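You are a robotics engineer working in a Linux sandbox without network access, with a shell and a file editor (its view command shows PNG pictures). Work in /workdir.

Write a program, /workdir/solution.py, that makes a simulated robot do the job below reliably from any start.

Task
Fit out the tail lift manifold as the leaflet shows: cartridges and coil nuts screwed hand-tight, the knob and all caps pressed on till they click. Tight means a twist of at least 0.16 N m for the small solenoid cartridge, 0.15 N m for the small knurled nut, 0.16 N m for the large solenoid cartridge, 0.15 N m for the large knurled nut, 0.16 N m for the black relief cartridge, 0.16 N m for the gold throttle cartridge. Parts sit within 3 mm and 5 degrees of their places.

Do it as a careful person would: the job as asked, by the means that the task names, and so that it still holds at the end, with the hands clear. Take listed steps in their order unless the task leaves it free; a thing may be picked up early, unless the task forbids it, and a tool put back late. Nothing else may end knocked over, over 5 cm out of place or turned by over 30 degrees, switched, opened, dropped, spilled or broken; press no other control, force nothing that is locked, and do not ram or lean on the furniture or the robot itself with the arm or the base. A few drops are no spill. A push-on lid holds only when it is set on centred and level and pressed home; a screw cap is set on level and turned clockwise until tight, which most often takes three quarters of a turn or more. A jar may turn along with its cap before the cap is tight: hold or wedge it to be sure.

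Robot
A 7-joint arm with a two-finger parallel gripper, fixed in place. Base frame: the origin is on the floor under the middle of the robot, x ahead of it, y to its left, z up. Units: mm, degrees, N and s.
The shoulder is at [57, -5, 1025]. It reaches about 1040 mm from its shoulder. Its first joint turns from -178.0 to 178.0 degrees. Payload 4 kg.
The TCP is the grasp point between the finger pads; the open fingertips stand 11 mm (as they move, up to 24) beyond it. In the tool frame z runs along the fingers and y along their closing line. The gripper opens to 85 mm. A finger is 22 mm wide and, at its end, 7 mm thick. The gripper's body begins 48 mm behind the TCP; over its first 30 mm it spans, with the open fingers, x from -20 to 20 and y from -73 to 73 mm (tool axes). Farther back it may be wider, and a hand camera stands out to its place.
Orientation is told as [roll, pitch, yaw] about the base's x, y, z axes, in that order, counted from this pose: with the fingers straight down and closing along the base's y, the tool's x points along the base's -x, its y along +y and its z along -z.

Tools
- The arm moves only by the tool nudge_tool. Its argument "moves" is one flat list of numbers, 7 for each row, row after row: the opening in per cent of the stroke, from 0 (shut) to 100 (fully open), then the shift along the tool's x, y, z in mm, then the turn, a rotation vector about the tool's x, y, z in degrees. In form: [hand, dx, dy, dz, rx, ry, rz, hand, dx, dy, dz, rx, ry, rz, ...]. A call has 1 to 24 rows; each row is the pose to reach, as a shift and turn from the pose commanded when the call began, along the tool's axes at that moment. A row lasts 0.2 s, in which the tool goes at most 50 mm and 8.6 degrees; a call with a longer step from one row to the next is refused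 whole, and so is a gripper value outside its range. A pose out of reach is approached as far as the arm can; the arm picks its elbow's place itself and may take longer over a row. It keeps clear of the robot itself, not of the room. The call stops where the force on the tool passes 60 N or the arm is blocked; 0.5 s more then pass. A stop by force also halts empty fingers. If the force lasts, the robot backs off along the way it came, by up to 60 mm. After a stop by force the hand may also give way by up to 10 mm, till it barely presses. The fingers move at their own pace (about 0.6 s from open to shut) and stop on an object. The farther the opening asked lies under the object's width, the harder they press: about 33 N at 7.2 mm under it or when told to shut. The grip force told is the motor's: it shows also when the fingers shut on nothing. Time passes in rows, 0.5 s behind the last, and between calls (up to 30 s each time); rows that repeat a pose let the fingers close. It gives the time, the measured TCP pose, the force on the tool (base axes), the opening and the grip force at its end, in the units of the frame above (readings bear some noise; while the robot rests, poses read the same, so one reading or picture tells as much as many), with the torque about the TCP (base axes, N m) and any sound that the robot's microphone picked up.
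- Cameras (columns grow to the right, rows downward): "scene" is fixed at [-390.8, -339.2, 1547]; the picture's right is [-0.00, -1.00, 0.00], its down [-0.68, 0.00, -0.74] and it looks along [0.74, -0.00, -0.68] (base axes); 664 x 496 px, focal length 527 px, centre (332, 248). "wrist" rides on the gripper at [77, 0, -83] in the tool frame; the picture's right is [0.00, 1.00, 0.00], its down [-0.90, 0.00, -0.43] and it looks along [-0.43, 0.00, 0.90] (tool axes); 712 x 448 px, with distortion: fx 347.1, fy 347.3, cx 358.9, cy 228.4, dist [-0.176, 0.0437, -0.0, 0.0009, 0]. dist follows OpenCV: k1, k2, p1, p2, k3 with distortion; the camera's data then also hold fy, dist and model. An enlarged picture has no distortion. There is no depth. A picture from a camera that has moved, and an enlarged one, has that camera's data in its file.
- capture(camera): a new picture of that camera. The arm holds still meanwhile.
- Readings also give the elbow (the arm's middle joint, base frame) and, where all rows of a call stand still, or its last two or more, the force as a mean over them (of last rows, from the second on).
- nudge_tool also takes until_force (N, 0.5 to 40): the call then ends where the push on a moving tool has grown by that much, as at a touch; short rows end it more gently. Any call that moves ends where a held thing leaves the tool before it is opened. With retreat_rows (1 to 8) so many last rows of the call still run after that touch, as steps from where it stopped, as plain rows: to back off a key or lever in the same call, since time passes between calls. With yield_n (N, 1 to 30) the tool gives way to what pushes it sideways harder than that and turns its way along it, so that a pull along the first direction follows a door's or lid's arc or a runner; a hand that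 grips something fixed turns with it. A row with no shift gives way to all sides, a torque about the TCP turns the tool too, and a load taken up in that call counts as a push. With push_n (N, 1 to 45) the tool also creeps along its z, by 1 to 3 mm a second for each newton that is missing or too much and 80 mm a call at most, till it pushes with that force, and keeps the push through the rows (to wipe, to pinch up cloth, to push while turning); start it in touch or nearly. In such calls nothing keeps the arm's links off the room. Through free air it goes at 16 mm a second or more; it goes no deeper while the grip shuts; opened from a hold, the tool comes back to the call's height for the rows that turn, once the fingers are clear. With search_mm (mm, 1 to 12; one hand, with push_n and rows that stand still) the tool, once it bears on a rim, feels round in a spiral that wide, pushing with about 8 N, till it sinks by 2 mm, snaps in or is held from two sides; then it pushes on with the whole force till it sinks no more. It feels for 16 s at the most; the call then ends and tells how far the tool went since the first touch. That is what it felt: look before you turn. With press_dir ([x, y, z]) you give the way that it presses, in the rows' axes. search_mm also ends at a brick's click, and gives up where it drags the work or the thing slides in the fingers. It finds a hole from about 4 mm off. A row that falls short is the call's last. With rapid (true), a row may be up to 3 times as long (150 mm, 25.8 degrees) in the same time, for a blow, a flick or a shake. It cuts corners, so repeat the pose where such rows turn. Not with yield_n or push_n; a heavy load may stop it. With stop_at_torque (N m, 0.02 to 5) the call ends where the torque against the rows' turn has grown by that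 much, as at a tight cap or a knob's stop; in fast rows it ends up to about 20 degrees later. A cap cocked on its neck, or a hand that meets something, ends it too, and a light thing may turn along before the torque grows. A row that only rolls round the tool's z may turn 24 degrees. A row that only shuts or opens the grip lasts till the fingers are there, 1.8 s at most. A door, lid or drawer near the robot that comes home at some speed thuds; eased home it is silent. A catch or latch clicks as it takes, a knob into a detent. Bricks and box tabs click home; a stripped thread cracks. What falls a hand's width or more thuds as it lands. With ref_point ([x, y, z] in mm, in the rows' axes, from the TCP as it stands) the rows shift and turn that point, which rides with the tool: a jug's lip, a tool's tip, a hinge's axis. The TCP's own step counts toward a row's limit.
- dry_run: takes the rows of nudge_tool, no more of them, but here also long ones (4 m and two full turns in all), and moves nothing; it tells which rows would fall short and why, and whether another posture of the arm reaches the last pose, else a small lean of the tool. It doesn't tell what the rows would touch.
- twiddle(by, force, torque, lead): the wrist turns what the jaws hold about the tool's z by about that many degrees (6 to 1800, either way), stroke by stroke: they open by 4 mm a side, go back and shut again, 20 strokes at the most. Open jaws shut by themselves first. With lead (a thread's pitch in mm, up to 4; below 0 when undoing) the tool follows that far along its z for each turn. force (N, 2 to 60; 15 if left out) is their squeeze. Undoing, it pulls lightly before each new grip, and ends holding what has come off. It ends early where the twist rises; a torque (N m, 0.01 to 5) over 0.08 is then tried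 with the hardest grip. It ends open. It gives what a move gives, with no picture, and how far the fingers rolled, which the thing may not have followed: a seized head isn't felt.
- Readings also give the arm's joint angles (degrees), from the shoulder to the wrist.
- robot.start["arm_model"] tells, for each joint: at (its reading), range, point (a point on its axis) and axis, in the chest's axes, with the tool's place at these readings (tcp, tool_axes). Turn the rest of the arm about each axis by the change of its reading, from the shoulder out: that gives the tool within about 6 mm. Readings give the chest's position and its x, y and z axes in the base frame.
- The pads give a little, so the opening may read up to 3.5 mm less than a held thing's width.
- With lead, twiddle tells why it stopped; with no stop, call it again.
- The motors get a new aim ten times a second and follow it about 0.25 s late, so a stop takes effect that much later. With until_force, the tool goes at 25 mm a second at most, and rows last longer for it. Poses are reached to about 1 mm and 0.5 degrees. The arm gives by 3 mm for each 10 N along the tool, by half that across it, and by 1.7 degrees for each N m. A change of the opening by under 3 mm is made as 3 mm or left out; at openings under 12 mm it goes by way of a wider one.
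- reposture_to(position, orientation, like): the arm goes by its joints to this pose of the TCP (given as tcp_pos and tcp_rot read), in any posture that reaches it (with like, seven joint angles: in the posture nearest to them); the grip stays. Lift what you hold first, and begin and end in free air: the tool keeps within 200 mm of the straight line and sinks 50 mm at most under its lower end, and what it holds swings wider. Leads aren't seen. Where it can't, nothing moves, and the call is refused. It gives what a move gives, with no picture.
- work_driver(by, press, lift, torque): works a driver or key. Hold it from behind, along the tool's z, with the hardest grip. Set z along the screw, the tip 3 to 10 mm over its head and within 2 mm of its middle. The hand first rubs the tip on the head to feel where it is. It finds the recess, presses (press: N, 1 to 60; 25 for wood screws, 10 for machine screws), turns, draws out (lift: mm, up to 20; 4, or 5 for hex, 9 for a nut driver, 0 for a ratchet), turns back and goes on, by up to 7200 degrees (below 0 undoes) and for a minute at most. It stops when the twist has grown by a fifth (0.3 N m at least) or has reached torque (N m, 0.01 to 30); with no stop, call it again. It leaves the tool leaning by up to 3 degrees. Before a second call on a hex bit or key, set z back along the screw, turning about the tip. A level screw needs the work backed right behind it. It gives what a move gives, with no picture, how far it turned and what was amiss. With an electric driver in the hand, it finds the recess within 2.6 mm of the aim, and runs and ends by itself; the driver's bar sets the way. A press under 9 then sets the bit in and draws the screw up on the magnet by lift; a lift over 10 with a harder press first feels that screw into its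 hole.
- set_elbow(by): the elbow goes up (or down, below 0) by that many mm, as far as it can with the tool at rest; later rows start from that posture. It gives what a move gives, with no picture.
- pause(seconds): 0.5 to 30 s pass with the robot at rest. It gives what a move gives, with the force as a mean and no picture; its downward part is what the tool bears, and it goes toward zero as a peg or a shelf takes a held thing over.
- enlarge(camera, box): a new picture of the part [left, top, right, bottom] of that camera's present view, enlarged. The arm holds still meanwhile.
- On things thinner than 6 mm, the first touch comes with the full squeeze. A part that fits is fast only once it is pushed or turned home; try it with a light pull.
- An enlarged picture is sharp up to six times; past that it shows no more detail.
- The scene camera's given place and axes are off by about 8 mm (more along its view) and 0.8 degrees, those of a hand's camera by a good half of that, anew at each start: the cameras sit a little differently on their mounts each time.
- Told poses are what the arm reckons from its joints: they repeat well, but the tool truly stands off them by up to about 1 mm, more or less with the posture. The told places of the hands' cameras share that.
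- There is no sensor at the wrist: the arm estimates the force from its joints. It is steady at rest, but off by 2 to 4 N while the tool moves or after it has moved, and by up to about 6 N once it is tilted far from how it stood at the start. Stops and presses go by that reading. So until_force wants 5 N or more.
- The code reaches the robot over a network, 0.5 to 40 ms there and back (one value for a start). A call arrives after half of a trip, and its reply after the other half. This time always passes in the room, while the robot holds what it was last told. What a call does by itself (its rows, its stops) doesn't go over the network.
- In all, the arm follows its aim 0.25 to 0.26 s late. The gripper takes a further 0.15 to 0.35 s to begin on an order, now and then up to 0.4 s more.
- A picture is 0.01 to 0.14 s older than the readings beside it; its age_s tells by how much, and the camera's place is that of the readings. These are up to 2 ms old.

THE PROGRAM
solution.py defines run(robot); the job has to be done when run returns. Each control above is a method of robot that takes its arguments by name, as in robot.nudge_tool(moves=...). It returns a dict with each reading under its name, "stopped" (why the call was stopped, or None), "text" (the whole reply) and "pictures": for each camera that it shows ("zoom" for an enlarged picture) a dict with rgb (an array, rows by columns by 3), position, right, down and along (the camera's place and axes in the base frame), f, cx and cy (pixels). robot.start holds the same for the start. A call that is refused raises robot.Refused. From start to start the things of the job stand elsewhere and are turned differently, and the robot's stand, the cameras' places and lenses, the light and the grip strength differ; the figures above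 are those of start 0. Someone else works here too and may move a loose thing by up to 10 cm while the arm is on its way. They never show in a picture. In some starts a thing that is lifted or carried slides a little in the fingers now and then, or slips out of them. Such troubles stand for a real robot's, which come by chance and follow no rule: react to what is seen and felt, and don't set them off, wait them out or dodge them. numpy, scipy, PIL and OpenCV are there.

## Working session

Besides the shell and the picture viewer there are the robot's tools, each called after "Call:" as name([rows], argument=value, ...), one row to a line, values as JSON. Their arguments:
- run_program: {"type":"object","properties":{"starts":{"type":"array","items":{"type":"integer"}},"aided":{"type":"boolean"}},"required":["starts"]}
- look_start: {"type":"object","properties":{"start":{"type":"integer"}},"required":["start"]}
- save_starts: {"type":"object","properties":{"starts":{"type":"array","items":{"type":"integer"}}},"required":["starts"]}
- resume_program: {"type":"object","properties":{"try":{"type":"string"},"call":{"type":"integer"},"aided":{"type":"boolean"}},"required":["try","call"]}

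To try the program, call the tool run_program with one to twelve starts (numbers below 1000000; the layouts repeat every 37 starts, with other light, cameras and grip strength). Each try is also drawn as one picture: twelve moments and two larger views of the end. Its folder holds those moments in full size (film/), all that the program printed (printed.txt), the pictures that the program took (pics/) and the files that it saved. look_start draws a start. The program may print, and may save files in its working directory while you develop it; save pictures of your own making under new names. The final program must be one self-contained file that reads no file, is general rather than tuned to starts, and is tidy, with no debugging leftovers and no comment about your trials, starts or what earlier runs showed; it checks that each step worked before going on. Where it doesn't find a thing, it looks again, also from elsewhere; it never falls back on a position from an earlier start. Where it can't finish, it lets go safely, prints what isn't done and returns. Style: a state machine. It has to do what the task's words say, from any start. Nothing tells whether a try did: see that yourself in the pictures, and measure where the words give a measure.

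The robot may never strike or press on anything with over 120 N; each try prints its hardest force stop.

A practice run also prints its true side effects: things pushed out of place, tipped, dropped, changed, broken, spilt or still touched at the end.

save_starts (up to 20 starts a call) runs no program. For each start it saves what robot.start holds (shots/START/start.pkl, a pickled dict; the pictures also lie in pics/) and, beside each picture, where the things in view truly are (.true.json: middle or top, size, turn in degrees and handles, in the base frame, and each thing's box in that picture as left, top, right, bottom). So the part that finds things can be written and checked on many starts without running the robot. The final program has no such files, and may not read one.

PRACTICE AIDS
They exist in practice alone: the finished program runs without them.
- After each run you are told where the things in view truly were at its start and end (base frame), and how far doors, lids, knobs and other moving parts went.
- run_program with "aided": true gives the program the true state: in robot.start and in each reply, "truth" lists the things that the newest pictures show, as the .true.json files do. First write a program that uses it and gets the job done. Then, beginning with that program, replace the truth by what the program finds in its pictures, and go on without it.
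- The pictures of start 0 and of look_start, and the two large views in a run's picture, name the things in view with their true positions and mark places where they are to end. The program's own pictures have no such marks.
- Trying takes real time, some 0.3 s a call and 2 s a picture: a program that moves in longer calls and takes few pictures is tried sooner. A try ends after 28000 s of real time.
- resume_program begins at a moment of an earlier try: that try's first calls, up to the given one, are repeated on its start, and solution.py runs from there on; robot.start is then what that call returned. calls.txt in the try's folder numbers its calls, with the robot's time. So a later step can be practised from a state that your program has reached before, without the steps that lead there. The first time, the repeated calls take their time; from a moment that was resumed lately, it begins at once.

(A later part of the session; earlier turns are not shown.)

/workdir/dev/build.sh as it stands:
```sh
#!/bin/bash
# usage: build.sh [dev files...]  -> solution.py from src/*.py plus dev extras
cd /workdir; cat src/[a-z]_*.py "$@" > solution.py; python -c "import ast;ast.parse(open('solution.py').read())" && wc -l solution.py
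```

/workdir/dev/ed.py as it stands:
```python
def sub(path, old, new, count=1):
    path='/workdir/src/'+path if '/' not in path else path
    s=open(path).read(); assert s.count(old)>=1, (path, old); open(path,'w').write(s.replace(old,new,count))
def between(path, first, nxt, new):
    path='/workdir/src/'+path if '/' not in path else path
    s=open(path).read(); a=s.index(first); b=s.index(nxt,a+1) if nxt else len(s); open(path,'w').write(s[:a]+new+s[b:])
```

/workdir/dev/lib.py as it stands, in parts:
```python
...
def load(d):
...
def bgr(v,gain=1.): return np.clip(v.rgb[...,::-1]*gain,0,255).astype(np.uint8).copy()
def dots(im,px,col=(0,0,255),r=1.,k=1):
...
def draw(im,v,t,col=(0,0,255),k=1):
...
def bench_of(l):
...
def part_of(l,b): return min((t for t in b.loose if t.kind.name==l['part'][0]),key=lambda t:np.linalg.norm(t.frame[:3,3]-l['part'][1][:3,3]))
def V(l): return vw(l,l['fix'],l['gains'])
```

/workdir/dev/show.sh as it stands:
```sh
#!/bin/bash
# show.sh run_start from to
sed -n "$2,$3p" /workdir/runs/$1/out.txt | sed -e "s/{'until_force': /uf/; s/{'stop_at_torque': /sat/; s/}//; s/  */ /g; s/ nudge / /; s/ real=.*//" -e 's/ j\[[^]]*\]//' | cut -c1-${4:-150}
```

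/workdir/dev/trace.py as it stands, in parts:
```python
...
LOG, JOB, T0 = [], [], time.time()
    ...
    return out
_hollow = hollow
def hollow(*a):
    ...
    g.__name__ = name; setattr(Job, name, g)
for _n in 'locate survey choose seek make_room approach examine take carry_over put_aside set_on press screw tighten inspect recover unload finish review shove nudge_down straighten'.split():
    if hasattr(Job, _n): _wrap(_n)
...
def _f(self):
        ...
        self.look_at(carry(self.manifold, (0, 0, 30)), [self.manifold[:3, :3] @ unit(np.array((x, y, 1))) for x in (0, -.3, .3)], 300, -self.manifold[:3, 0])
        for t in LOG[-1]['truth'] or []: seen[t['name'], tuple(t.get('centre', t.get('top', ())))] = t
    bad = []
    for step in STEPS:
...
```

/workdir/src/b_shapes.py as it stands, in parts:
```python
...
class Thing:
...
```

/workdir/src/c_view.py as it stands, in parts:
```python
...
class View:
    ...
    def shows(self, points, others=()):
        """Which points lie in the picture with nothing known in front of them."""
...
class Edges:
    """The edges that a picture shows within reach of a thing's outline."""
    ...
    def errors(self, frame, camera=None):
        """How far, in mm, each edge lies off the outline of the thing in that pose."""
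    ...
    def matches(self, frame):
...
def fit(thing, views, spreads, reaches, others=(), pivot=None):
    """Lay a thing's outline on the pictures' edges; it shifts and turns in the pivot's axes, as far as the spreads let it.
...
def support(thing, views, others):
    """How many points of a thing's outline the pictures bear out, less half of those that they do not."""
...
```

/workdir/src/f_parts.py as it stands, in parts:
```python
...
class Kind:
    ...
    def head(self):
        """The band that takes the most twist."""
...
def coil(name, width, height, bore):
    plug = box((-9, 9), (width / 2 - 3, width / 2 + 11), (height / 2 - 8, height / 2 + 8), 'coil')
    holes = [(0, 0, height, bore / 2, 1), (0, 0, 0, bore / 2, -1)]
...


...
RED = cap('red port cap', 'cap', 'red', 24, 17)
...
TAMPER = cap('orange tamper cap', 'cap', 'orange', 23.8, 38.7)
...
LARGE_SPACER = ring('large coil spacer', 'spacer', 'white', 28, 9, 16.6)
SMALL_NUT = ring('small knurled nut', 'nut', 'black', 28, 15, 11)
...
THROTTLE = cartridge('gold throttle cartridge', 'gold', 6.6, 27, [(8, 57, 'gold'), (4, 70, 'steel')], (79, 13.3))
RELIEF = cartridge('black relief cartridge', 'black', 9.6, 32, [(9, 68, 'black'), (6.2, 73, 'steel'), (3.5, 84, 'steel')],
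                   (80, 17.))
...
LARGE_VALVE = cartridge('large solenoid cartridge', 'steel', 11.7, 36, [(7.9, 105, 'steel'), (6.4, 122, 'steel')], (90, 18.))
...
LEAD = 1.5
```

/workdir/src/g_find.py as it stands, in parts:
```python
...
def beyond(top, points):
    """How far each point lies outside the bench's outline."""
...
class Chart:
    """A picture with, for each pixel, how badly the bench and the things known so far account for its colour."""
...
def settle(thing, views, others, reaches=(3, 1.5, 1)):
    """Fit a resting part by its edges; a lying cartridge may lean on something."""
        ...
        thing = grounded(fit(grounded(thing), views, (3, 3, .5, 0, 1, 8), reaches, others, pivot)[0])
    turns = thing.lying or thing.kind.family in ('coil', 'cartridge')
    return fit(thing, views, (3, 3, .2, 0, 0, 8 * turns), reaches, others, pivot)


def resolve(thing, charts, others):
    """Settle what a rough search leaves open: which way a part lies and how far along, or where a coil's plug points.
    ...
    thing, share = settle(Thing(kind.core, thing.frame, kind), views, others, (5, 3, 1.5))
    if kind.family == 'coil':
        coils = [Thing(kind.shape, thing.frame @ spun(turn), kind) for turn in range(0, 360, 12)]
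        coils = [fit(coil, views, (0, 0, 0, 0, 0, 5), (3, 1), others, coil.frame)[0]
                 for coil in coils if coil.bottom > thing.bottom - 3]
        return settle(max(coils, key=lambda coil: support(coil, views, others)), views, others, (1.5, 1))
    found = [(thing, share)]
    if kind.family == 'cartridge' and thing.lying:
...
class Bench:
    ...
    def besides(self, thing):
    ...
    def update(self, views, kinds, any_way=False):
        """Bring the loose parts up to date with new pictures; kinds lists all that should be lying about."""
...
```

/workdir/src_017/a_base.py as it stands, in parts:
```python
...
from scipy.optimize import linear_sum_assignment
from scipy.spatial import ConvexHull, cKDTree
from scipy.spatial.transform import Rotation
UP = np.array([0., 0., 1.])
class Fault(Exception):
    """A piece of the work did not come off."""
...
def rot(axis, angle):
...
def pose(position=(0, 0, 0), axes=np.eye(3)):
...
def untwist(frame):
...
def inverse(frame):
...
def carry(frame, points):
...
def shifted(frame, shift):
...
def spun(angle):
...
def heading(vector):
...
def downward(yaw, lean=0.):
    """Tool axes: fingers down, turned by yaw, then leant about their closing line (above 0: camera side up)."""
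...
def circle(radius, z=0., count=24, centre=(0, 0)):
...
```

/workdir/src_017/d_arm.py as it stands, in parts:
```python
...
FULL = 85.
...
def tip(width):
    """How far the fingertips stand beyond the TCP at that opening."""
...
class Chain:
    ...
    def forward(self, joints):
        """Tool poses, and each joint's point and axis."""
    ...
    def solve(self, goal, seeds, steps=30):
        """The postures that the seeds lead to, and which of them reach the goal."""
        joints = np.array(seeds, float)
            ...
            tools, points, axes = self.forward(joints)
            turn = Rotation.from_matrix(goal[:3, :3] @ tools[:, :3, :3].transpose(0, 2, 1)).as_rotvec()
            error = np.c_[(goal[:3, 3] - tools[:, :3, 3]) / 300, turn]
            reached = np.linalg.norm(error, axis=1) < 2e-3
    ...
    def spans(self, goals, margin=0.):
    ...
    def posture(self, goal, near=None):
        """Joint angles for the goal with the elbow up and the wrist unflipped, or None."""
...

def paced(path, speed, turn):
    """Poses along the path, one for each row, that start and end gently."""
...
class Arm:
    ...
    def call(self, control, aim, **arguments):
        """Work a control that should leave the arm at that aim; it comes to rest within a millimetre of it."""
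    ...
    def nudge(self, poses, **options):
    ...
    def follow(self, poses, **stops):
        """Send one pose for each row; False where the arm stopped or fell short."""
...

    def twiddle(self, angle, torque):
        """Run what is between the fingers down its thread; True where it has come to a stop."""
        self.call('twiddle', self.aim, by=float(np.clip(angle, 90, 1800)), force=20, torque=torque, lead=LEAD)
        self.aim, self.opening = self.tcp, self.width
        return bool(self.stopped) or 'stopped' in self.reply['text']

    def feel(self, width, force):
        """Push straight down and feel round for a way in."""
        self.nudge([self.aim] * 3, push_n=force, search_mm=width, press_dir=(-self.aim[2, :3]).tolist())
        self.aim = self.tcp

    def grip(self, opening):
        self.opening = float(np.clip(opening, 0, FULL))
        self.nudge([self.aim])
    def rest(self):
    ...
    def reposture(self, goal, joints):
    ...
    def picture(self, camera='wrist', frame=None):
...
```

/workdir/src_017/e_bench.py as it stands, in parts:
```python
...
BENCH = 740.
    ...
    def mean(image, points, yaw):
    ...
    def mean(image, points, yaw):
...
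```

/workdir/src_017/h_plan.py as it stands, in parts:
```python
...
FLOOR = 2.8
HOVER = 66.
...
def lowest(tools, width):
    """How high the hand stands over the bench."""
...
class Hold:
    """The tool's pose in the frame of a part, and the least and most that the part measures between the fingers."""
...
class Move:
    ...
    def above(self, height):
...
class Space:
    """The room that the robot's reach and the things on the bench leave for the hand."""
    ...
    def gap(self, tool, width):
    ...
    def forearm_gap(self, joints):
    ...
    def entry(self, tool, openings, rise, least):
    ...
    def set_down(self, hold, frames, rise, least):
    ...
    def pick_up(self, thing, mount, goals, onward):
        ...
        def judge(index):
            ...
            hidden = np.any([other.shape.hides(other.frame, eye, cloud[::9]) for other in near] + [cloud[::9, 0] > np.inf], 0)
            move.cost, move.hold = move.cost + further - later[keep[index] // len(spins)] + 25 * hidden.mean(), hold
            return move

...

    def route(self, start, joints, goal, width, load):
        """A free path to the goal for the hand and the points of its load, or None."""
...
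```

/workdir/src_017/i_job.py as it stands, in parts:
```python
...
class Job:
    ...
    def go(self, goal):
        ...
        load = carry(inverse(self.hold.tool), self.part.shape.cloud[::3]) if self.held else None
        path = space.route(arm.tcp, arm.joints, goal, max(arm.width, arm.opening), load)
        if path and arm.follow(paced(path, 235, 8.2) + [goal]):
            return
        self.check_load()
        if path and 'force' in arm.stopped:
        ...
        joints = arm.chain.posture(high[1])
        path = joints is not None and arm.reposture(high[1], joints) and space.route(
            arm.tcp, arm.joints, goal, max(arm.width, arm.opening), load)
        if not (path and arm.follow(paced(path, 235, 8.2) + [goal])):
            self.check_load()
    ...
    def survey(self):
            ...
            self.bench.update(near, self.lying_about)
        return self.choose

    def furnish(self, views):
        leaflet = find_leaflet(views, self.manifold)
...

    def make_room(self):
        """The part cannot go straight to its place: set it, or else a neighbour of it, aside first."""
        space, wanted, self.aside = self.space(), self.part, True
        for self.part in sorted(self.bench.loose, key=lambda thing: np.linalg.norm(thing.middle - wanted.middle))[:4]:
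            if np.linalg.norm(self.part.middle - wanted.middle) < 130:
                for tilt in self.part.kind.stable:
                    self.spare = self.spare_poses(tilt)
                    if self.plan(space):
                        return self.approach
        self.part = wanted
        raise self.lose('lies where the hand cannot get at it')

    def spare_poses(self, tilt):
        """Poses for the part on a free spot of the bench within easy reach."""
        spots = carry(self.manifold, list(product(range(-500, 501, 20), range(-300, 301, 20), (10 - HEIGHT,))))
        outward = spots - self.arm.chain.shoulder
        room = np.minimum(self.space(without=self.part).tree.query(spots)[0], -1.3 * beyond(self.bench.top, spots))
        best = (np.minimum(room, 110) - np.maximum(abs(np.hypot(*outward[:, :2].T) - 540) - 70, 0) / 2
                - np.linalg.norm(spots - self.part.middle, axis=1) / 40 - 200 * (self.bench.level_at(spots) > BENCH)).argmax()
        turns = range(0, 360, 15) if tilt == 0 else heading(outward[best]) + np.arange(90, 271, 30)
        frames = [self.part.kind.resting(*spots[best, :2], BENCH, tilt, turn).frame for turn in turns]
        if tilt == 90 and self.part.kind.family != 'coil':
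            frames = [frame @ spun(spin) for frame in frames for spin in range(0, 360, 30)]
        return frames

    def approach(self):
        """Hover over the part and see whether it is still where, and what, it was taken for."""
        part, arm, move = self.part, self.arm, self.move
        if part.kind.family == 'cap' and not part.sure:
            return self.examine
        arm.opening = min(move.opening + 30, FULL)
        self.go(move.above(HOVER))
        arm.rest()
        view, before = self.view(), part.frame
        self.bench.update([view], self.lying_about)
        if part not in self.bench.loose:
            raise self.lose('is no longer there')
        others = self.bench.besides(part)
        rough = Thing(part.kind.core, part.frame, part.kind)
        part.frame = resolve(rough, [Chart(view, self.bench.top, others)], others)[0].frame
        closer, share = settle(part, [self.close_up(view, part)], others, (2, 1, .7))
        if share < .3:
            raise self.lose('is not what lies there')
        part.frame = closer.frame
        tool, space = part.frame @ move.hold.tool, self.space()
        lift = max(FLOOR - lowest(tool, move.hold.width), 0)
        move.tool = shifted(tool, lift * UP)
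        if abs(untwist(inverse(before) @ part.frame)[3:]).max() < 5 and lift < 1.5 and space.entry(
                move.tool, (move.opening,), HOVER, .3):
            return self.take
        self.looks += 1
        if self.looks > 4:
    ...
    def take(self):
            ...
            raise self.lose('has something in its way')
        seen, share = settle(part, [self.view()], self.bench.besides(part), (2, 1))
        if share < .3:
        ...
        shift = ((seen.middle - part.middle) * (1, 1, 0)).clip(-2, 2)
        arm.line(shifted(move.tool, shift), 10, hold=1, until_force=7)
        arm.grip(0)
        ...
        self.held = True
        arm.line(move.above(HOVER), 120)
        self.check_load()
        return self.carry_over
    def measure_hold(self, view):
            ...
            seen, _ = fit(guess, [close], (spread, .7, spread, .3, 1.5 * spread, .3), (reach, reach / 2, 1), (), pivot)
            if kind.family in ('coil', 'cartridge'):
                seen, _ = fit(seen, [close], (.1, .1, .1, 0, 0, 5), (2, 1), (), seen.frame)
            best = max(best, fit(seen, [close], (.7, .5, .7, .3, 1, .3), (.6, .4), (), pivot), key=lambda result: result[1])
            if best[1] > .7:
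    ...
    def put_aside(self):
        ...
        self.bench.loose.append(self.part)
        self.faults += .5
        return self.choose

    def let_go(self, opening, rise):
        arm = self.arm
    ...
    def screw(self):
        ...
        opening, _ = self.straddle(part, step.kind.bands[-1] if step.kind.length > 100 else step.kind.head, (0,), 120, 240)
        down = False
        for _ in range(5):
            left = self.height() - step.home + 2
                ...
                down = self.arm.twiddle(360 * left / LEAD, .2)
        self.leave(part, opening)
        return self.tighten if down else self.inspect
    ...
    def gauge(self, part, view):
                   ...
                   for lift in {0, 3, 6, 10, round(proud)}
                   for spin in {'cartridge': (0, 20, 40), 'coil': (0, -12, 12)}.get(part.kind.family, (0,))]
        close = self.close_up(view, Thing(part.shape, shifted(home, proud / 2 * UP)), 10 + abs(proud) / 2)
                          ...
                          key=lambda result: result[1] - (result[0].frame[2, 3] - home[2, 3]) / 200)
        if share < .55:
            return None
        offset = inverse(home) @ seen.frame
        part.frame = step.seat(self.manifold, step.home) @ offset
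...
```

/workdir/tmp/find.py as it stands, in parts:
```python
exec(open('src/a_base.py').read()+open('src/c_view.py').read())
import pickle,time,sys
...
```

```bash
cd /workdir && export OMP_NUM_THREADS=1 OPENBLAS_NUM_THREADS=1; cat > tmp/t_c.py <<'E'
exec(open('/workdir/dev/lib.py').read())
L=load('/workdir/runs/017_start4'); ims=[]
for i in (256,249):
  l=L[i]; b=bench_of(l); p=part_of(l,b); o=b.besides(p); views=[V(l),V(L[i+1])]; kind=p.kind
  thing,share=settle(Thing(kind.core,p.frame,kind),views,o,(5,3,1.5)); print(untwist(inverse(p.frame)@thing.frame),share)
  for turn in list(range(-24,25,12))+[160,180]:
    c=Thing(kind.shape,thing.frame@spun(turn),kind); c2=fit(c,views,(0,0,0,0,0,5),(3,1),o,c.frame)[0]
    print(turn,round(heading((inverse(thing.frame)@c2.frame)[:3,0]),1),[(e.matches(c2.frame),e.count) for e in (Edges(v,c2,1,o) for v in views)])
    if turn==0:
        v=views[1]; im=bgr(v,1.3); e=Edges(v,c2,1,o); draw(im,v,c2); dots(im,e.pixels[abs(e.errors(c2.frame))<.5],(0,255,0),1.5); ims.append(im)
cv2.imwrite('tmp/a.png',np.hstack(ims))
E
python tmp/t_c.py
```

```text
[-0.22 -0.43  0.12  0.    0.   -6.16] 0.6428571428571429
-24 -23.4 [(139, 289), (147, 289)]
-12 -12.8 [(151, 275), (150, 275)]
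0 1.9 [(176, 288), (171, 288)]
12 11.0 [(166, 289), (172, 289)]
24 23.6 [(145, 287), (156, 287)]
160 161.8 [(148, 247), (160, 247)]
180 178.8 [(150, 243), (162, 243)]
[-0.5  -0.89  0.18  0.    0.   -3.77] 0.6824457593688363
-24 -24.1 [(159, 295), (160, 296)]
-12 -12.3 [(163, 301), (163, 302)]
0 0.2 [(192, 284), (190, 285)]
12 10.0 [(191, 284), (193, 285)]
24 24.8 [(164, 303), (162, 304)]
160 163.0 [(145, 253), (147, 258)]
180 178.5 [(147, 249), (147, 254)]
```

View /workdir/tmp/a.png

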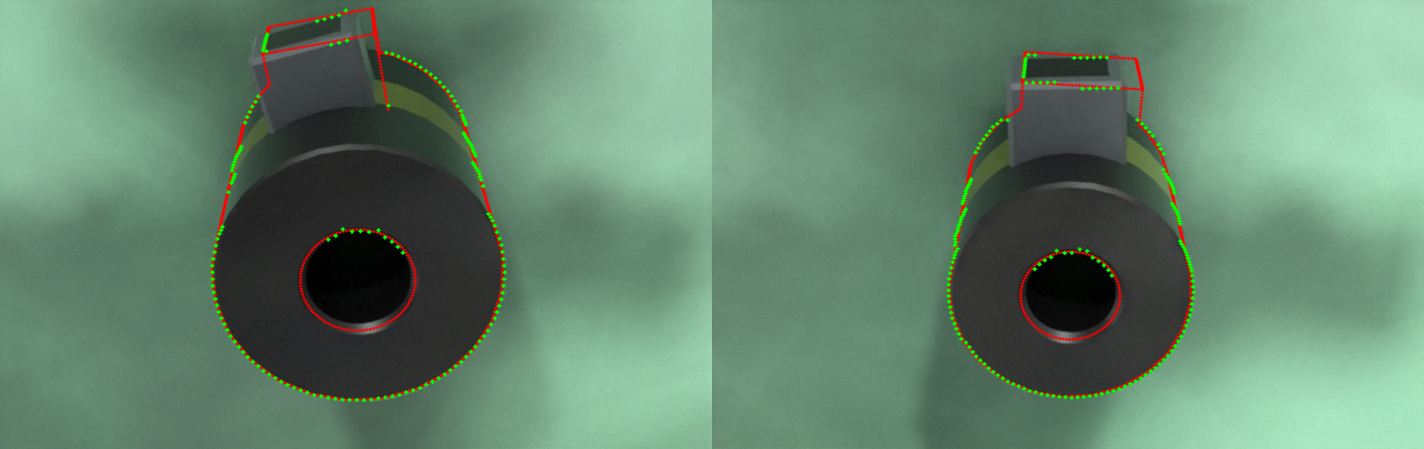

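```bash
cd /workdir && python - <<'E'
exec(open('/workdir/dev/ed.py').read())
sub('f_parts.py',"(height / 2 - 8, height / 2 + 8), 'coil')","(height / 2 - 8, height / 2 + 8), 'metal')")
between('g_find.py',"        coils = [Thing(kind.shape, thing.frame @ spun(turn)","    found = [(thing, share)]",'''        return settle(plugged(thing, views, others, 180), views, others, (1,))
''')
sub('g_find.py','''    turns = thing.lying or thing.kind.family in ('coil', 'cartridge')
''','''    turns = thing.lying or thing.kind.family == 'cartridge'
''')
sub('g_find.py','def resolve(','''def plugged(coil, views, others, span):
    """The coil turned about its axis, by no more than the span, so that its plug best matches the pictures."""
    for turns in (np.arange(-span, span + 1, 3), np.arange(-2, 2.1, .5)):
        coils = [Thing(coil.kind.shape, coil.frame @ spun(turn), coil.kind) for turn in turns]
        merits = [support(other, views, others) - 100 * (other.bottom < coil.bottom - 3) for other in coils]
        coil = coils[gaussian_filter1d(merits, 1.2 / (turns[1] - turns[0]), mode='nearest').argmax()]
    return coil


def resolve(''')
E
export OMP_NUM_THREADS=1 OPENBLAS_NUM_THREADS=1; python tmp/t_res.py '017*' coil 2>&1 | tail -n +5 | cut -c6-
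```

```text
0 157 small valve  err [ 0.4 -1.2 -0.5] yaw -0.2 (prior 0) tilt 0.0/0 share 0.80 3.1s
0 164 large valve  err [-0.5 -0.8 -0.5] yaw -1.1 (prior -3) tilt 0.0/0 share 0.68 2.6s
0 166 large valve  err [-0.2 -0.   0.1] yaw -0.4 (prior 167) tilt 0.0/0 share 0.78 2.8s
1 197 small valve  err [-1.2 -0.5  0.5] yaw -0.1 (prior 2) tilt 0.0/0 share 0.83 2.8s
1 265 large valve  err [-0.8 -1.6  0.2] yaw -0.1 (prior 2) tilt 0.0/0 share 0.74 2.3s
2 144 small valve  err [ 0.2  1.7 -0.3] yaw -0.2 (prior 2) tilt 0.0/0 share 0.72 2.9s
2 151 large valve  err [ 0.8  0.9 -0.7] yaw 0.7 (prior 2) tilt 0.0/0 share 0.75 2.9s
3 157 small valve  err [ 1.1  0.  -0.5] yaw 1.0 (prior 1) tilt 0.0/0 share 0.75 2.9s
3 164 large valve  err [-0.1 -0.7 -1.2] yaw -0.9 (prior -1) tilt 0.0/0 share 0.68 3.0s
4 249 small valve  err [-0.3 -1.  -1.1] yaw 0.9 (prior -1) tilt 0.0/0 share 0.81 2.9s
4 256 large valve  err [-1.1 -1.  -0.2] yaw -1.0 (prior -1) tilt 0.0/0 share 0.73 3.0s
4 258 large valve  err [-2.  -0.5  0.3] yaw 6.6 (prior 161) tilt 0.0/0 share 0.91 3.2s
6 125 small valve  err [ 0.5  0.7 -0.1] yaw -0.5 (prior 2) tilt 0.0/0 share 0.79 3.1s
6 132 large valve  err [-0.   0.7 -0.1] yaw 0.6 (prior 2) tilt 0.0/0 share 0.72 3.1s
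6 134 large valve  err [ 1.8 -0.2  0.2] yaw -19.0 (prior 163) tilt 0.0/0 share 0.78 2.9s
```

```bash
cd /workdir && python - <<'E'
exec(open('/workdir/dev/ed.py').read())
sub('a_base.py','from scipy.spatial import','from scipy.sparse import coo_matrix\nfrom scipy.sparse.csgraph import dijkstra\nfrom scipy.spatial import')
sub('d_arm.py','''        """The postures that the seeds lead to, and which of them reach the goal."""''','''        """The postures that the seeds lead to, and which of them reach the goal, or each its own goal."""''')
sub('d_arm.py','from_matrix(goal[:3, :3] @ tools','from_matrix(goal[..., :3, :3] @ tools')
sub('d_arm.py','np.c_[(goal[:3, 3] - tools','np.c_[(goal[..., :3, 3] - tools')
between('d_arm.py','    def twiddle(','    def feel(','''    def twiddle(self, angle, torque):
        """Run what is between the fingers down its thread; gives how far the fingers have turned it."""
        self.call('twiddle', self.aim, by=angle, force=20, torque=torque, lead=LEAD)
        self.aim, self.opening = self.tcp, self.width
        return abs(self.reply['fingers rolled'])

    def stroke(self, shift, force):
        """Press down, and keep pressing while the hand shifts."""
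        poses = [self.aim] * 3 + paced([self.aim, shifted(self.aim, shift)], 20, 8)
        self.nudge(poses, push_n=force, press_dir=(-self.aim[2, :3]).tolist())
        self.aim = self.tcp

''')
sub('h_plan.py','''            move.cost, move.hold = move.cost + further - later[keep[index] // len(spins)] + 25 * hidden.mean(), hold
''','''            plug = 6 * (1 - hold.tool[1, 0]) * (thing.kind.family == 'coil')
            move.cost, move.hold = move.cost + further - later[keep[index] // len(spins)] + 25 * hidden.mean() + plug, hold
''')
between('h_plan.py','    def route(',None,'''    def room(self, tool, width, load):
        """How near the hand and the points of its load come to anything, and how high over the bench they are."""
        if load is None:
            return self.gap(tool, width), lowest(tool, width)
        points = carry(tool, load)
        return (min(self.gap(tool, width), self.tree.query(points, distance_upper_bound=40)[0].min()),
                min(lowest(tool, width), points[:, 2].min() - BENCH))

    def route(self, start, joints, goal, width, load):
        """A free path to the goal for the hand and its load, over whatever is in the way; or None."""
        needs = np.minimum(np.minimum(self.room(start, width, load), self.room(goal, width, load)) - 2, (18, 60))
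        rises = (0, 40, 90, 160, 260)
        firsts = [self.chain.solve(self.raised(start, rise), [joints]) for rise in rises]
        lasts = [self.chain.posture(self.raised(goal, rise), joints) for rise in rises]
        for up, down in sorted(product(range(len(rises)), repeat=2), key=lambda pair: rises[pair[0]] + rises[pair[1]]):
            if not firsts[up][1][0] or lasts[down] is None:
                continue
            postures = sweep(firsts[up][0][0], lasts[down])
            path = [*between(start, self.raised(start, rises[up]), np.linspace(0, 1, 1 + rises[up] // 20)),
                    *self.chain.forward(postures)[0][1:-1],
                    *between(goal, self.raised(goal, rises[down]), np.linspace(0, 1, 1 + rises[down] // 20))[::-1]]
            middle = range(rises[up] // 20, len(path) - rises[down] // 20)
            wide = np.minimum(needs[0] + 4 * np.minimum(np.arange(len(path)), np.arange(len(path))[::-1]), 18)
            if self.forearm_gap(postures) > 10 and all(
                    (np.array(self.room(path[index], width, load)) >= (wide[index] if index in middle else needs[0], needs[1])).all()
                    for index in np.random.default_rng(0).permutation(len(path))):
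                return path
        return None

    def lane(self, start, goal, girth, top, step=10.):
        """A line between two points, seen from above, that keeps a thing over bare bench and away from its edges."""
        spots = np.array(list(product(*(np.arange(min(ends) - 200, max(ends) + 200, step) for ends in zip(start[:2], goal[:2])))))
        room = cKDTree(self.points[:, :2]).query(spots)[0] - girth
        reach = np.linalg.norm(spots - self.chain.shoulder[:2], axis=1)
        cost = (1 + 8 * np.clip(1 - room / 25, 0, 1) + np.maximum(beyond(top, spots) + 80, 0) / 10
                + np.maximum(abs(reach - 500) - 170, 0) / 5)
        grid = cKDTree(spots)
        pairs = grid.query_pairs(2.3 * step, output_type='ndarray')
        weights = cost[pairs].sum(1) * np.linalg.norm(spots[pairs[:, 0]] - spots[pairs[:, 1]], axis=1)
        first, last = grid.query([start[:2], goal[:2]])[1]
        _, onward = dijkstra(coo_matrix((weights, pairs.T), (len(spots),) * 2), False, last, return_predecessors=True)
        line = [first]
        while line[-1] != last:
            line.append(onward[line[-1]])
        return np.r_[[start[:2]], gaussian_filter1d(spots[line], 1, axis=0, mode='nearest')[1:-1], [goal[:2]]]

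    def low_route(self, start, joints, goal, width, load, top):
        """A path on which a load would not fall far: along its lane, and no higher than it has to be; or None."""
        last = self.chain.posture(goal, joints)
        if last is None:
            return None
        middle = load.mean(0)
        line = self.lane(carry(start, middle), carry(goal, middle), np.ptp(carry(goal, load)[:, :2], axis=0).max() / 2, top)
        along = np.r_[0, np.cumsum(np.linalg.norm(np.diff(line, axis=0), axis=1) + 1e-3)]
        postures = sweep(joints, last, int(along[-1] / 12))
        stations = np.linspace(0, along[-1], len(postures))
        tools = self.chain.forward(postures)[0]
        tools[0], tools[-1] = start, goal
        tools[:, :2, 3] = np.transpose([np.interp(stations, along, values) for values in line.T]) - tools[:, :2, :3] @ middle
        for tool in tools:
            tool[2, 3] += 22 - self.room(tool, width, load)[1]
            while self.room(tool, width, load)[0] < 13 and tool[2, 3] < BENCH + 330:
                tool[2, 3] += 10
        tools[[0, -1], 2, 3] = np.maximum(tools[[0, -1], 2, 3], (start[2, 3], goal[2, 3]))
        tools[:, 2, 3] = (tools[:, 2, 3] - 1.8 * np.maximum(abs(stations - stations[:, None]) - 13, 0)).max(1)
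        postures, reached = self.chain.solve(tools, postures)
        if (reached.all() and self.chain.spans(tools, 4).all() and self.chain.room(postures).min() > 3
                and abs(np.diff(postures, axis=0)).max() < 15 and self.forearm_gap(postures) > 10
                and min(self.room(tool, width, load)[0] for tool in tools) > 10):
            return [start, *tools, goal]
        return None

    def way_out(self, thing, top, rank):
        """How to draw a thing along the bench into the open, as the move of the shut fingertips on to it and their shift."""
        kind, cloud = thing.kind, thing.cloud
        crown = carry(thing.frame, (0, 0, (kind.head[0] + kind.head[1]) / 2))
        crown[2] = cloud[np.linalg.norm((cloud - crown)[:, :2], axis=1) < 13, 2].max()
        tips = Hold(pose((0, 0, tip(0)), downward(0)), 0, 0)
        frames = [pose(crown, rot('z', yaw) @ rot('y', lean)) for yaw in range(0, 360, 20) for lean in (0, 12, -12, 25, -25)]

        def merit(shift):
            room = [np.minimum(self.tree.query(cloud[::3] + share * shift)[0], 45) for share in (.1, .3, .6, 1)]
            reach = np.linalg.norm((crown + shift - self.chain.shoulder)[:2])
            return (np.mean(room) + np.minimum(room, 6).mean() * 10 + room[-1].min() - max(abs(reach - 520) - 130, 0) / 2
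                    - max(beyond(top, crown + shift) + 70, 0))

        for shift in sorted(circle(45), key=merit)[::-1][rank:rank + 6]:
            clear = [frame for frame in frames if self.chain.spans(shifted(frame, shift) @ tips.tool, 5)
                     and all(self.gap(shifted(frame, share * shift) @ tips.tool, 0) > 2 for share in (.3, .6, 1))]
            move = clear and self.set_down(tips, clear, HOVER, 1.5)
            if move:
                return move, shift
        return None
''')
sub('d_arm.py','def paced(','''def sweep(first, last, least=0):
    """Postures from one to another, all joints moving together."""
    return np.linspace(first, last, 2 + max(int(abs(last - first).max() / 3), least))


def paced(''')

sub('i_job.py','''        path = space.route(arm.tcp, arm.joints, goal, max(arm.width, arm.opening), load)
        if path and arm.follow(paced(path, 235, 8.2) + [goal]):
            return
''','''        width, speed = max(arm.width, arm.opening), 100 if self.held else 235
        path = (self.held and space.low_route(arm.tcp, arm.joints, goal, width, load, self.bench.top)
                or space.route(arm.tcp, arm.joints, goal, width, load))
        if path and arm.follow(paced(path, speed, 8.2) + [goal]):
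            return
''')
sub('i_job.py','''        path = joints is not None and arm.reposture(high[1], joints) and space.route(
            arm.tcp, arm.joints, goal, max(arm.width, arm.opening), load)
        if not (path and arm.follow(paced(path, 235, 8.2) + [goal])):''','''        path = joints is not None and arm.reposture(high[1], joints) and space.route(arm.tcp, arm.joints, goal, width, load)
        if not (path and arm.follow(paced(path, speed, 8.2) + [goal])):''')
between('i_job.py','    def make_room(','    def spare_poses(','''    def make_room(self):
        """The part cannot go straight to its place: set it aside first, or else draw it into the open."""
        space, self.aside = self.space(), True
        self.faults += .5
        for tilt in self.part.kind.stable if self.faults < PATIENCE else ():
            self.spare = self.spare_poses(tilt)
            if self.faults % 3 < 2 and self.plan(space):
                return self.approach
        if self.faults > PATIENCE:
            raise Fault('the part lies where the hand cannot take it')
        return self.drag

    def drag(self):
        """Put the shut fingertips on the part and draw it along the bench."""
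        arm, part = self.arm, self.part
        found = self.space(without=part).way_out(part, self.bench.top, int(self.faults) % 4 * 2)
        if not found:
            raise self.lose('lies where the hand cannot get at it')
        move, shift = found
        arm.opening = FULL
        self.go(move.above(HOVER))
        arm.rest()
        before = part.middle
        self.bench.update([self.view()], self.lying_about)
        if part not in self.bench.loose or np.linalg.norm(part.middle - before) > 4:
            return self.choose
        arm.grip(0)
        if arm.line(move.above(8), 40, until_force=8) and not arm.line(move.above(-6), 7, until_force=6):
            arm.stroke(shift, 10)
            part.frame = shifted(part.frame, shift)
        arm.line(shifted(arm.aim, HOVER * UP), 60)
        arm.grip(FULL)
        self.bench.update([self.view()], self.lying_about, any_way=part.lying or not part.sure)
        return self.choose

''')
between('i_job.py','        view, before = self.view(), part.frame','        self.looks += 1','''        view, before = self.view(), part.frame
        self.bench.update([view], self.lying_about)
        if part not in self.bench.loose:
            raise self.lose('is no longer there')
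        others = self.bench.besides(part)
        charts = [Chart(picture, self.bench.top, others) for picture in (view, self.close_up(view, part, 14))]
        closer, share = settle(resolve(part, charts, others)[0], [charts[1].view], others, (1, .7))
        if share < .3:
            raise self.lose('is not what lies there')
        part.frame = closer.frame
        tool, change = part.frame @ move.hold.tool, untwist(inverse(before) @ part.frame)
        lift = max(FLOOR - lowest(tool, move.hold.width), 0)
        move.tool = shifted(tool, lift * UP)
        if (abs(change[:3]).max() < 15 and abs(change[3:]).max() < 8 and lift < 1.5 and (part.sure or part.kind.family != 'cap')
                and self.space().entry(move.tool, (move.opening,), HOVER, .3)):
            return self.take
''')
between('i_job.py','        seen, share = settle(part, [self.view()], self.bench.besides(part), (2, 1))','        arm.line(shifted(move.tool, shift)','''        view, others, shift = self.view(), self.bench.besides(part), np.zeros(3)
        if view.shows(part.cloud, others).mean() > .6:
            seen, share = settle(part, [view], others, (2, 1))
            if share < .25:
                raise self.lose('is not between the fingers')
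            shift = ((seen.middle - part.middle) * (1, 1, 0)).clip(-2, 2)
''')
sub('i_job.py','''        arm.line(move.above(HOVER), 120)
''','''        arm.line(move.above(25), 60)
''')
sub('i_job.py','''            if kind.family in ('coil', 'cartridge'):
                seen, _ = fit(seen, [close], (.1, .1, .1, 0, 0, 5), (2, 1), (), seen.frame)
''','''            if kind.family == 'coil':
                seen = plugged(seen, [close], (), 9)
            elif kind.family == 'cartridge':
                seen, _ = fit(seen, [close], (.1, .1, .1, 0, 0, 5), (2, 1), (), seen.frame)
''')
sub('i_job.py','''        self.faults += .5
        return self.choose

    def let_go''','''        return self.choose

    def let_go''')
between('i_job.py','        down = False\n        for _ in range(5):','        self.leave(part, opening)','''        arm, start, left, down = self.arm, self.arm.aim, self.height() - step.home, False
        turned = 0.
        for _ in range(int(360 * (left + 2) / LEAD / 720) + 1):
            turned += arm.twiddle(720, .2)
            down = bool(arm.stopped)
            arm.grip(opening)
            arm.follow(paced([arm.aim, shifted(start, -min(LEAD * turned / 360, left) * UP)], 20, 8.2))
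            if down:
                break
''')
sub('i_job.py','''                   for spin in {'cartridge': (0, 20, 40), 'coil': (0, -12, 12)}.get(part.kind.family, (0,))]''','''                   for spin in ((0, 20, 40) if part.kind.family == 'cartridge' else (0,))]''')
sub('i_job.py','''        if share < .55:
            return None
''','''        if part.kind.family == 'coil':
            seen, share = fit(plugged(seen, [close], others, 30), [close], (.4, .4, .4, 0, 0, 0), (1, .6), others)
        if share < .55:
            return None
''')
sub('/workdir/dev/trace.py',"review shove","review drag")
sub('/workdir/dev/trace.py',"""        for t in LOG[-1]['truth'] or []: seen[t['name'], tuple(t.get('centre', t.get('top', ())))] = t
""","""        for box in ([0, 0, 400, 448], [312, 0, 712, 448]):
            self.arm.picture(frame=box)
            for t in LOG[-1]['truth'] or []: seen[t['name'], tuple(t.get('centre', t.get('top', ())))] = t
""")
sub('/workdir/dev/trace.py',"_hollow = hollow","""_low = Space.low_route
def _l(self, *a):
    t = time.process_time(); p = _low(self, *a); print('    lane', p and (len(p), round(max(f[2, 3] for f in p) - BENCH)), f'{time.process_time() - t:.1f}s'); return p
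Space.low_route = _l
_hollow = hollow""")
E
grep -n "fingers rolled" -B12 -A3 runs/017_start2/printed.txt | head -5; python - <<'E'
import pickle
s=pickle.load(open('/workdir/shots/0/start.pkl','rb')); print(s.keys())
E
grep -rn "rolled" dev/x*.py | cut -c1-200 | head; grep -rn -h "rolled" runs/00*/printed.txt runs/00*/out.txt runs/01[0-6]*/out.txt 2>/dev/null | cut -c1-250 | head -5
```

```text
dict_keys(['stopped', 'text', 'time_s', 'tcp_pos', 'tcp_rot', 'contact_force', 'wrist_torque', 'width', 'finger_force', 'joint angles', 'elbow', 'chest position', 'chest axes', 'pictures', 'arm_model'])
27:twiddle [ 396.5 -433.2 836.2] F [-0.5, -0.1, 1.3] T [0.0, 0.1, -0.15] w 41.2 ff 0.0 t 89.8 fingers rolled: 720.0 | strokes: 5
30:twiddle [ 396.3 -432.9 835.4] F [-0.3, 0.9, 0.4] T [-0.13, 0.1, -0.04] w 41.2 ff 0.0 t 129.7 fingers rolled: 342.0 | strokes: 4 | stopped: the twist at the wrist rose to the torque asked for
62:twiddle [ 545.1 -284.5 869.7] F [0.2, 1.3, 0.8] T [-0.26, -0.03, -0.13] w 20.0 ff 0.1 t 215.6 fingers rolled: 720.0 | strokes: 5
65:twiddle [ 546.2 -283.6 868.4] F [-0.1, 0.5, -0.7] T [-0.1, 0.04, -0.1] w 20.0 ff 0.0 t 268.5 fingers rolled: 436.0 | strokes: 5 | stopped: it turns too hard, or the strokes slip, at about 0.21 N m
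40:twiddle [ 445.1 -383.5 835.4] F [1.8, 0.0, 1.1] T [-0.01, 0.34, -0.13] w 52.5 ff 0.1 t 410.1 fingers rolled: 980.0 | strokes: 6
```

```bash
cd /workdir && cat > dev/x5.py <<'E'
_choose0 = Job.choose
TESTS = [THROTTLE, LARGE_VALVE, LARGE_SPACER, TAMPER, RED, RELIEF, SMALL_NUT]
def _ch(self):
    if TESTS:
        kind = TESTS.pop(0); self.part = next(t for t in self.bench.loose if t.kind is kind); self.statename = 'drag'
        before = self.part.middle; n = len(LOG); self.faults = 0
        try: self.drag()
        except Fault as f: print('FAULT', f)
        print('DRAGGED', kind.name, before, self.part.middle, [[(t['centre'], t['yaw'], t['tilt']) for t in l['truth'] or [] if t['name'] == kind.name] for l in LOG[n:]])
        return self.choose
    return _choose0(self)
_ch.__name__ = 'choose'; Job.choose = _ch
ONLY = [7]
E
dev/build.sh dev/trace.py dev/x5.py
```

```text
2242 solution.py
```

Call:
run_program(starts=[4], aided=true)

```text
start 4: the program ran to its end; ended at 481 s after 212 calls; force stops 0; side effects: none; picture: runs/018_start4/film.png
truly, at the start (base frame, mm): small coil spacer middle [282.0, -289.0, 744.0], turned -146.0 degrees; small valve coil middle [597.0, -30.0, 760.0], turned 58.0 degrees; large coil spacer middle [734.0, -307.0, 744.0], turned 101.0 degrees; large valve coil middle [503.0, -109.0, 765.0], turned 38.0 degrees; small solenoid cartridge middle [751.0, -44.0, 753.0], turned 165.0 degrees; small knurled nut middle [281.0, -203.0, 747.0], turned 9.0 degrees; large solenoid cartridge middle [625.0, -248.0, 758.0], turned 144.0 degrees; large knurled nut middle [416.0, -152.0, 747.0], turned 133.0 degrees; black relief cartridge middle [233.0, -346.0, 757.0], turned -178.0 degrees; gold throttle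 cartridge middle [503.0, -249.0, 754.0], turned 133.0 degrees; orange tamper cap middle [238.0, -638.0, 752.0], turned 6.0 degrees; green throttle knob middle [215.0, -438.0, 749.0], turned -129.0 degrees; red port cap middle [172.0, -702.0, 748.0], turned -34.0 degrees; yellow port cap middle [281.0, -376.0, 748.0], turned -130.0 degrees; yellow port cap middle [339.0, -607.0, 748.0], turned -147.0 degrees; black port cap middle [23.0, -562.0, 748.0], turned -109.0 degrees
truly, at the end (base frame, mm): small coil spacer middle [282.0, -289.0, 744.0], turned -146.0 degrees; small valve coil middle [597.0, -30.0, 760.0], turned 58.0 degrees; large coil spacer middle [715.0, -327.0, 753.0], turned 128.0 degrees; large valve coil middle [503.0, -109.0, 765.0], turned 38.0 degrees; small solenoid cartridge middle [751.0, -44.0, 753.0], turned 165.0 degrees; small knurled nut middle [298.0, -207.0, 753.0], turned 35.0 degrees; large solenoid cartridge middle [649.0, -285.0, 758.0], turned 144.0 degrees; large knurled nut middle [416.0, -152.0, 747.0], turned 133.0 degrees; black relief cartridge middle [222.0, -345.0, 757.0], turned 171.0 degrees; gold throttle cartridge middle [326.0, -503.0, 807.0], turned -60.0 degrees; orange tamper cap middle [237.0, -635.0, 752.0], turned 96.0 degrees; green throttle knob middle [215.0, -438.0, 749.0], turned -129.0 degrees; red port cap middle [165.0, -693.0, 752.0], turned 15.0 degrees; yellow port cap middle [281.0, -376.0, 748.0], turned -130.0 degrees; yellow port cap middle [339.0, -607.0, 748.0], turned -147.0 degrees; black port cap middle [23.0, -562.0, 748.0], turned -109.0 degrees
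left 0 [] bad 18 ['P:red port cap:[-276.6 -392.6  -73. ] 90 0', 'A1:yellow port cap:[-132.3  -47.3  -77. ] 0 0', 'B1:yellow port cap:[-104.   -19.1  -77. ] 0 0'] faults 0 t=481 real=249
```

```bash
cd /workdir && grep -n "DRAGGED\|FAULT\|lane\|twid" runs/018_start4/out.txt | cut -c1-260; n=$(grep -n "^DRAG " runs/018_start4/out.txt | head -1 | cut -d: -f1); dev/show.sh 018_start4 $n $((n+11)) 170;  grep -B5 "DRAGGED large coil sp\|DRAGGED red" runs/018_start4/out.txt | cut -c1-150; export OMP_NUM_THREADS=1; RAW=1 W=400 C=4 python dev/pics.py tmp/a.png 018_start4:14,15,18,19,22,23,26,27
```

```text
61:DRAGGED gold throttle cartridge [ 501.62 -249.12  753.63] [ 501.62 -204.12  753.63] [[([503.0, -249.0, 754.0], 133.0, 92)], [([504.0, -204.0, 753.0], 135.0, 79)]]
73:DRAGGED large solenoid cartridge [ 622.56 -247.35  758.08] [ 646.06 -286.77  757.74] [[([625.0, -248.0, 758.0], 144.0, 90)], [([649.0, -285.0, 758.0], 144.0, 90)]]
85:DRAGGED large coil spacer [ 732.61 -307.24  744.4 ] [ 700.97 -339.37  744.39] [[([734.0, -307.0, 744.0], 101.0, 0)], [([715.0, -327.0, 753.0], 128.0, 90)]]
96:DRAGGED orange tamper cap [ 237.04 -637.96  751.88] [ 236.15 -634.77  751.91] [[([238.0, -638.0, 752.0], 6.0, 90)], [([237.0, -635.0, 752.0], 96.0, 90)]]
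108:DRAGGED red port cap [ 171.3  -700.83  748.27] [ 159.54 -657.09  748.31] [[([172.0, -702.0, 748.0], -34.0, 0)], [([165.0, -693.0, 752.0], 15.0, 90)]]
120:DRAGGED black relief cartridge [ 230.92 -346.69  756.69] [ 185.92 -346.69  756.69] [[([233.0, -346.0, 757.0], -178.0, 80)], [([222.0, -345.0, 757.0], 171.0, 80)]]
132:DRAGGED small knurled nut [ 280.32 -202.84  747.37] [ 318.93 -224.88  747.21] [[([281.0, -203.0, 747.0], 9.0, 0)], [([298.0, -207.0, 753.0], 35.0, 90)]]
154:    lane (60, 157) 0.7s
178:    c144 343s twidd n0 {'by': 720, 'force': 20, 'torque': 0.2, 'lead': 1.5} p[104.5   26.81  26.2 ] w41.2 F[-1.4  1.  -1.9] T-0.23 j[-48  48  26  77 -22  60 -48]   fingers rolled: 720.0
181:    c147 367s twidd n0 {'by': 720, 'force': 20, 'torque': 0.2, 'lead': 1.5} p[85.9  10.47 25.8 ] w0.0 F[-0.7  3.7 -1. ] T-0.18 j[-25  70  84  83 -69  87   2] the grip shut on nothing  fingers rolled: 0.0 | stopped: the grip shut on nothing
DRAG gold throttle cartridge at FC t=73
 c47 106s n14 p[-206.55 -28.35 49.1 ] w85.1 F[-1.8 -1. -0.3] T-0.08 
 c48 108s pause n0 p[-206.48 -28.14 49.3 ] w85.1 F[-1.8 -1. -0.4] T-0.07 
 pic 15
 c50 110s n1 p[-206.55 -28.21 49.3 ] w0.0 F[-1.7 -1. -0.3] T-0.08 
 c51 113s n8 uf8 p[-206.55 -27.79 -8.9 ] w0.0 F[-1.5 -0.1 0.1] T-0.09 
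 c52 115s n10 uf6 p[-206.33 -27.29 -17.2 ] w0.0 F[-1.3 -1.4 0. ] T-0.02 STOP 10: touch 
 c53 119s n15 {'push_n': 10 p[-236.1 -54.52 -17.7 ] w0.0 F[-0.5 -4.4 9.3] T-0.13 
 c54 121s n6 p[-238.22 -58.62 41.9 ] w0.0 F[-0.8 -0.2 -1.1] T-0.16 
 c55 122s n1 p[-238.36 -58.48 42.2 ] w85.1 F[-0.8 -0.2 -1.1] T-0.15 
 pic 16
DRAGGED gold throttle cartridge [ 501.62 -249.12 753.63] [ 501.62 -204.12 753.63] [[([503.0, -249.0, 754.0], 133.0, 92)], [([504.0, -204.0, 753.0], 135.0, 79)]]
    c72 157s nudge n10 {'until_force': 6} p[-318.96  172.79  -34.1 ] w0.0 F[-2.2  0.2  0.5] T-0.03 j[-26  66  -4  47   3  55   4] STOP 9: touch 
    c73 161s nudge n15 {'push_n': 10} p[-277.24  171.53  -42.8 ] w0.0 F[-0.2  3.1  5.9] T-0.07 j[-30  64  -5  54   2  50   8]  
    c74 162s nudge n6  p[-274.05  171.04   19.2 ] w0.0 F[-1.9 -1.3 -2. ] T-0.09 j[-30  59  -4  51   2  57   8]  
    c75 164s nudge n1  p[-274.13  171.11   18.9 ] w85.1 F[-1.6 -1.4 -1.7] T-0.09 j[-30  59  -4  51   2  57   8]  
    pic 20
DRAGGED large coil spacer [ 732.61 -307.24  744.4 ] [ 700.97 -339.37  744.39] [[([734.0, -307.0, 744.0], 101.0, 0)], [([715.0, -327.0, 753.0], 128.0, 
--
    c91 193s nudge n10 {'until_force': 6} p[351.76  54.24 -26.1 ] w0.0 F[-4.1 -0.4 -0.8] T0.02 j[-79  60   6  58  -7  50   6] STOP 8: touch 
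    c92 197s nudge n15 {'push_n': 10} p[331.27  18.88 -43.1 ] w0.0 F[ 0.2 -2.6  5.6] T-0.12 j[-79  56   5  72  -7  40   7]  
    c93 198s nudge n6  p[329.01  15.91  17.1 ] w0.0 F[-1.7  0.  -1.5] T-0.03 j[-79  51   6  70  -7  47   6]  
    c94 200s nudge n1  p[329.36  15.98  16.5 ] w85.1 F[-1.3 -0.2 -2.3] T0.0 j[-79  51   6  70  -7  47   6]  
    pic 24
DRAGGED red port cap [ 171.3  -700.83  748.27] [ 159.54 -657.09  748.31] [[([172.0, -702.0, 748.0], -34.0, 0)], [([165.0, -693.0, 752.0], 15.0, 90)]]
```

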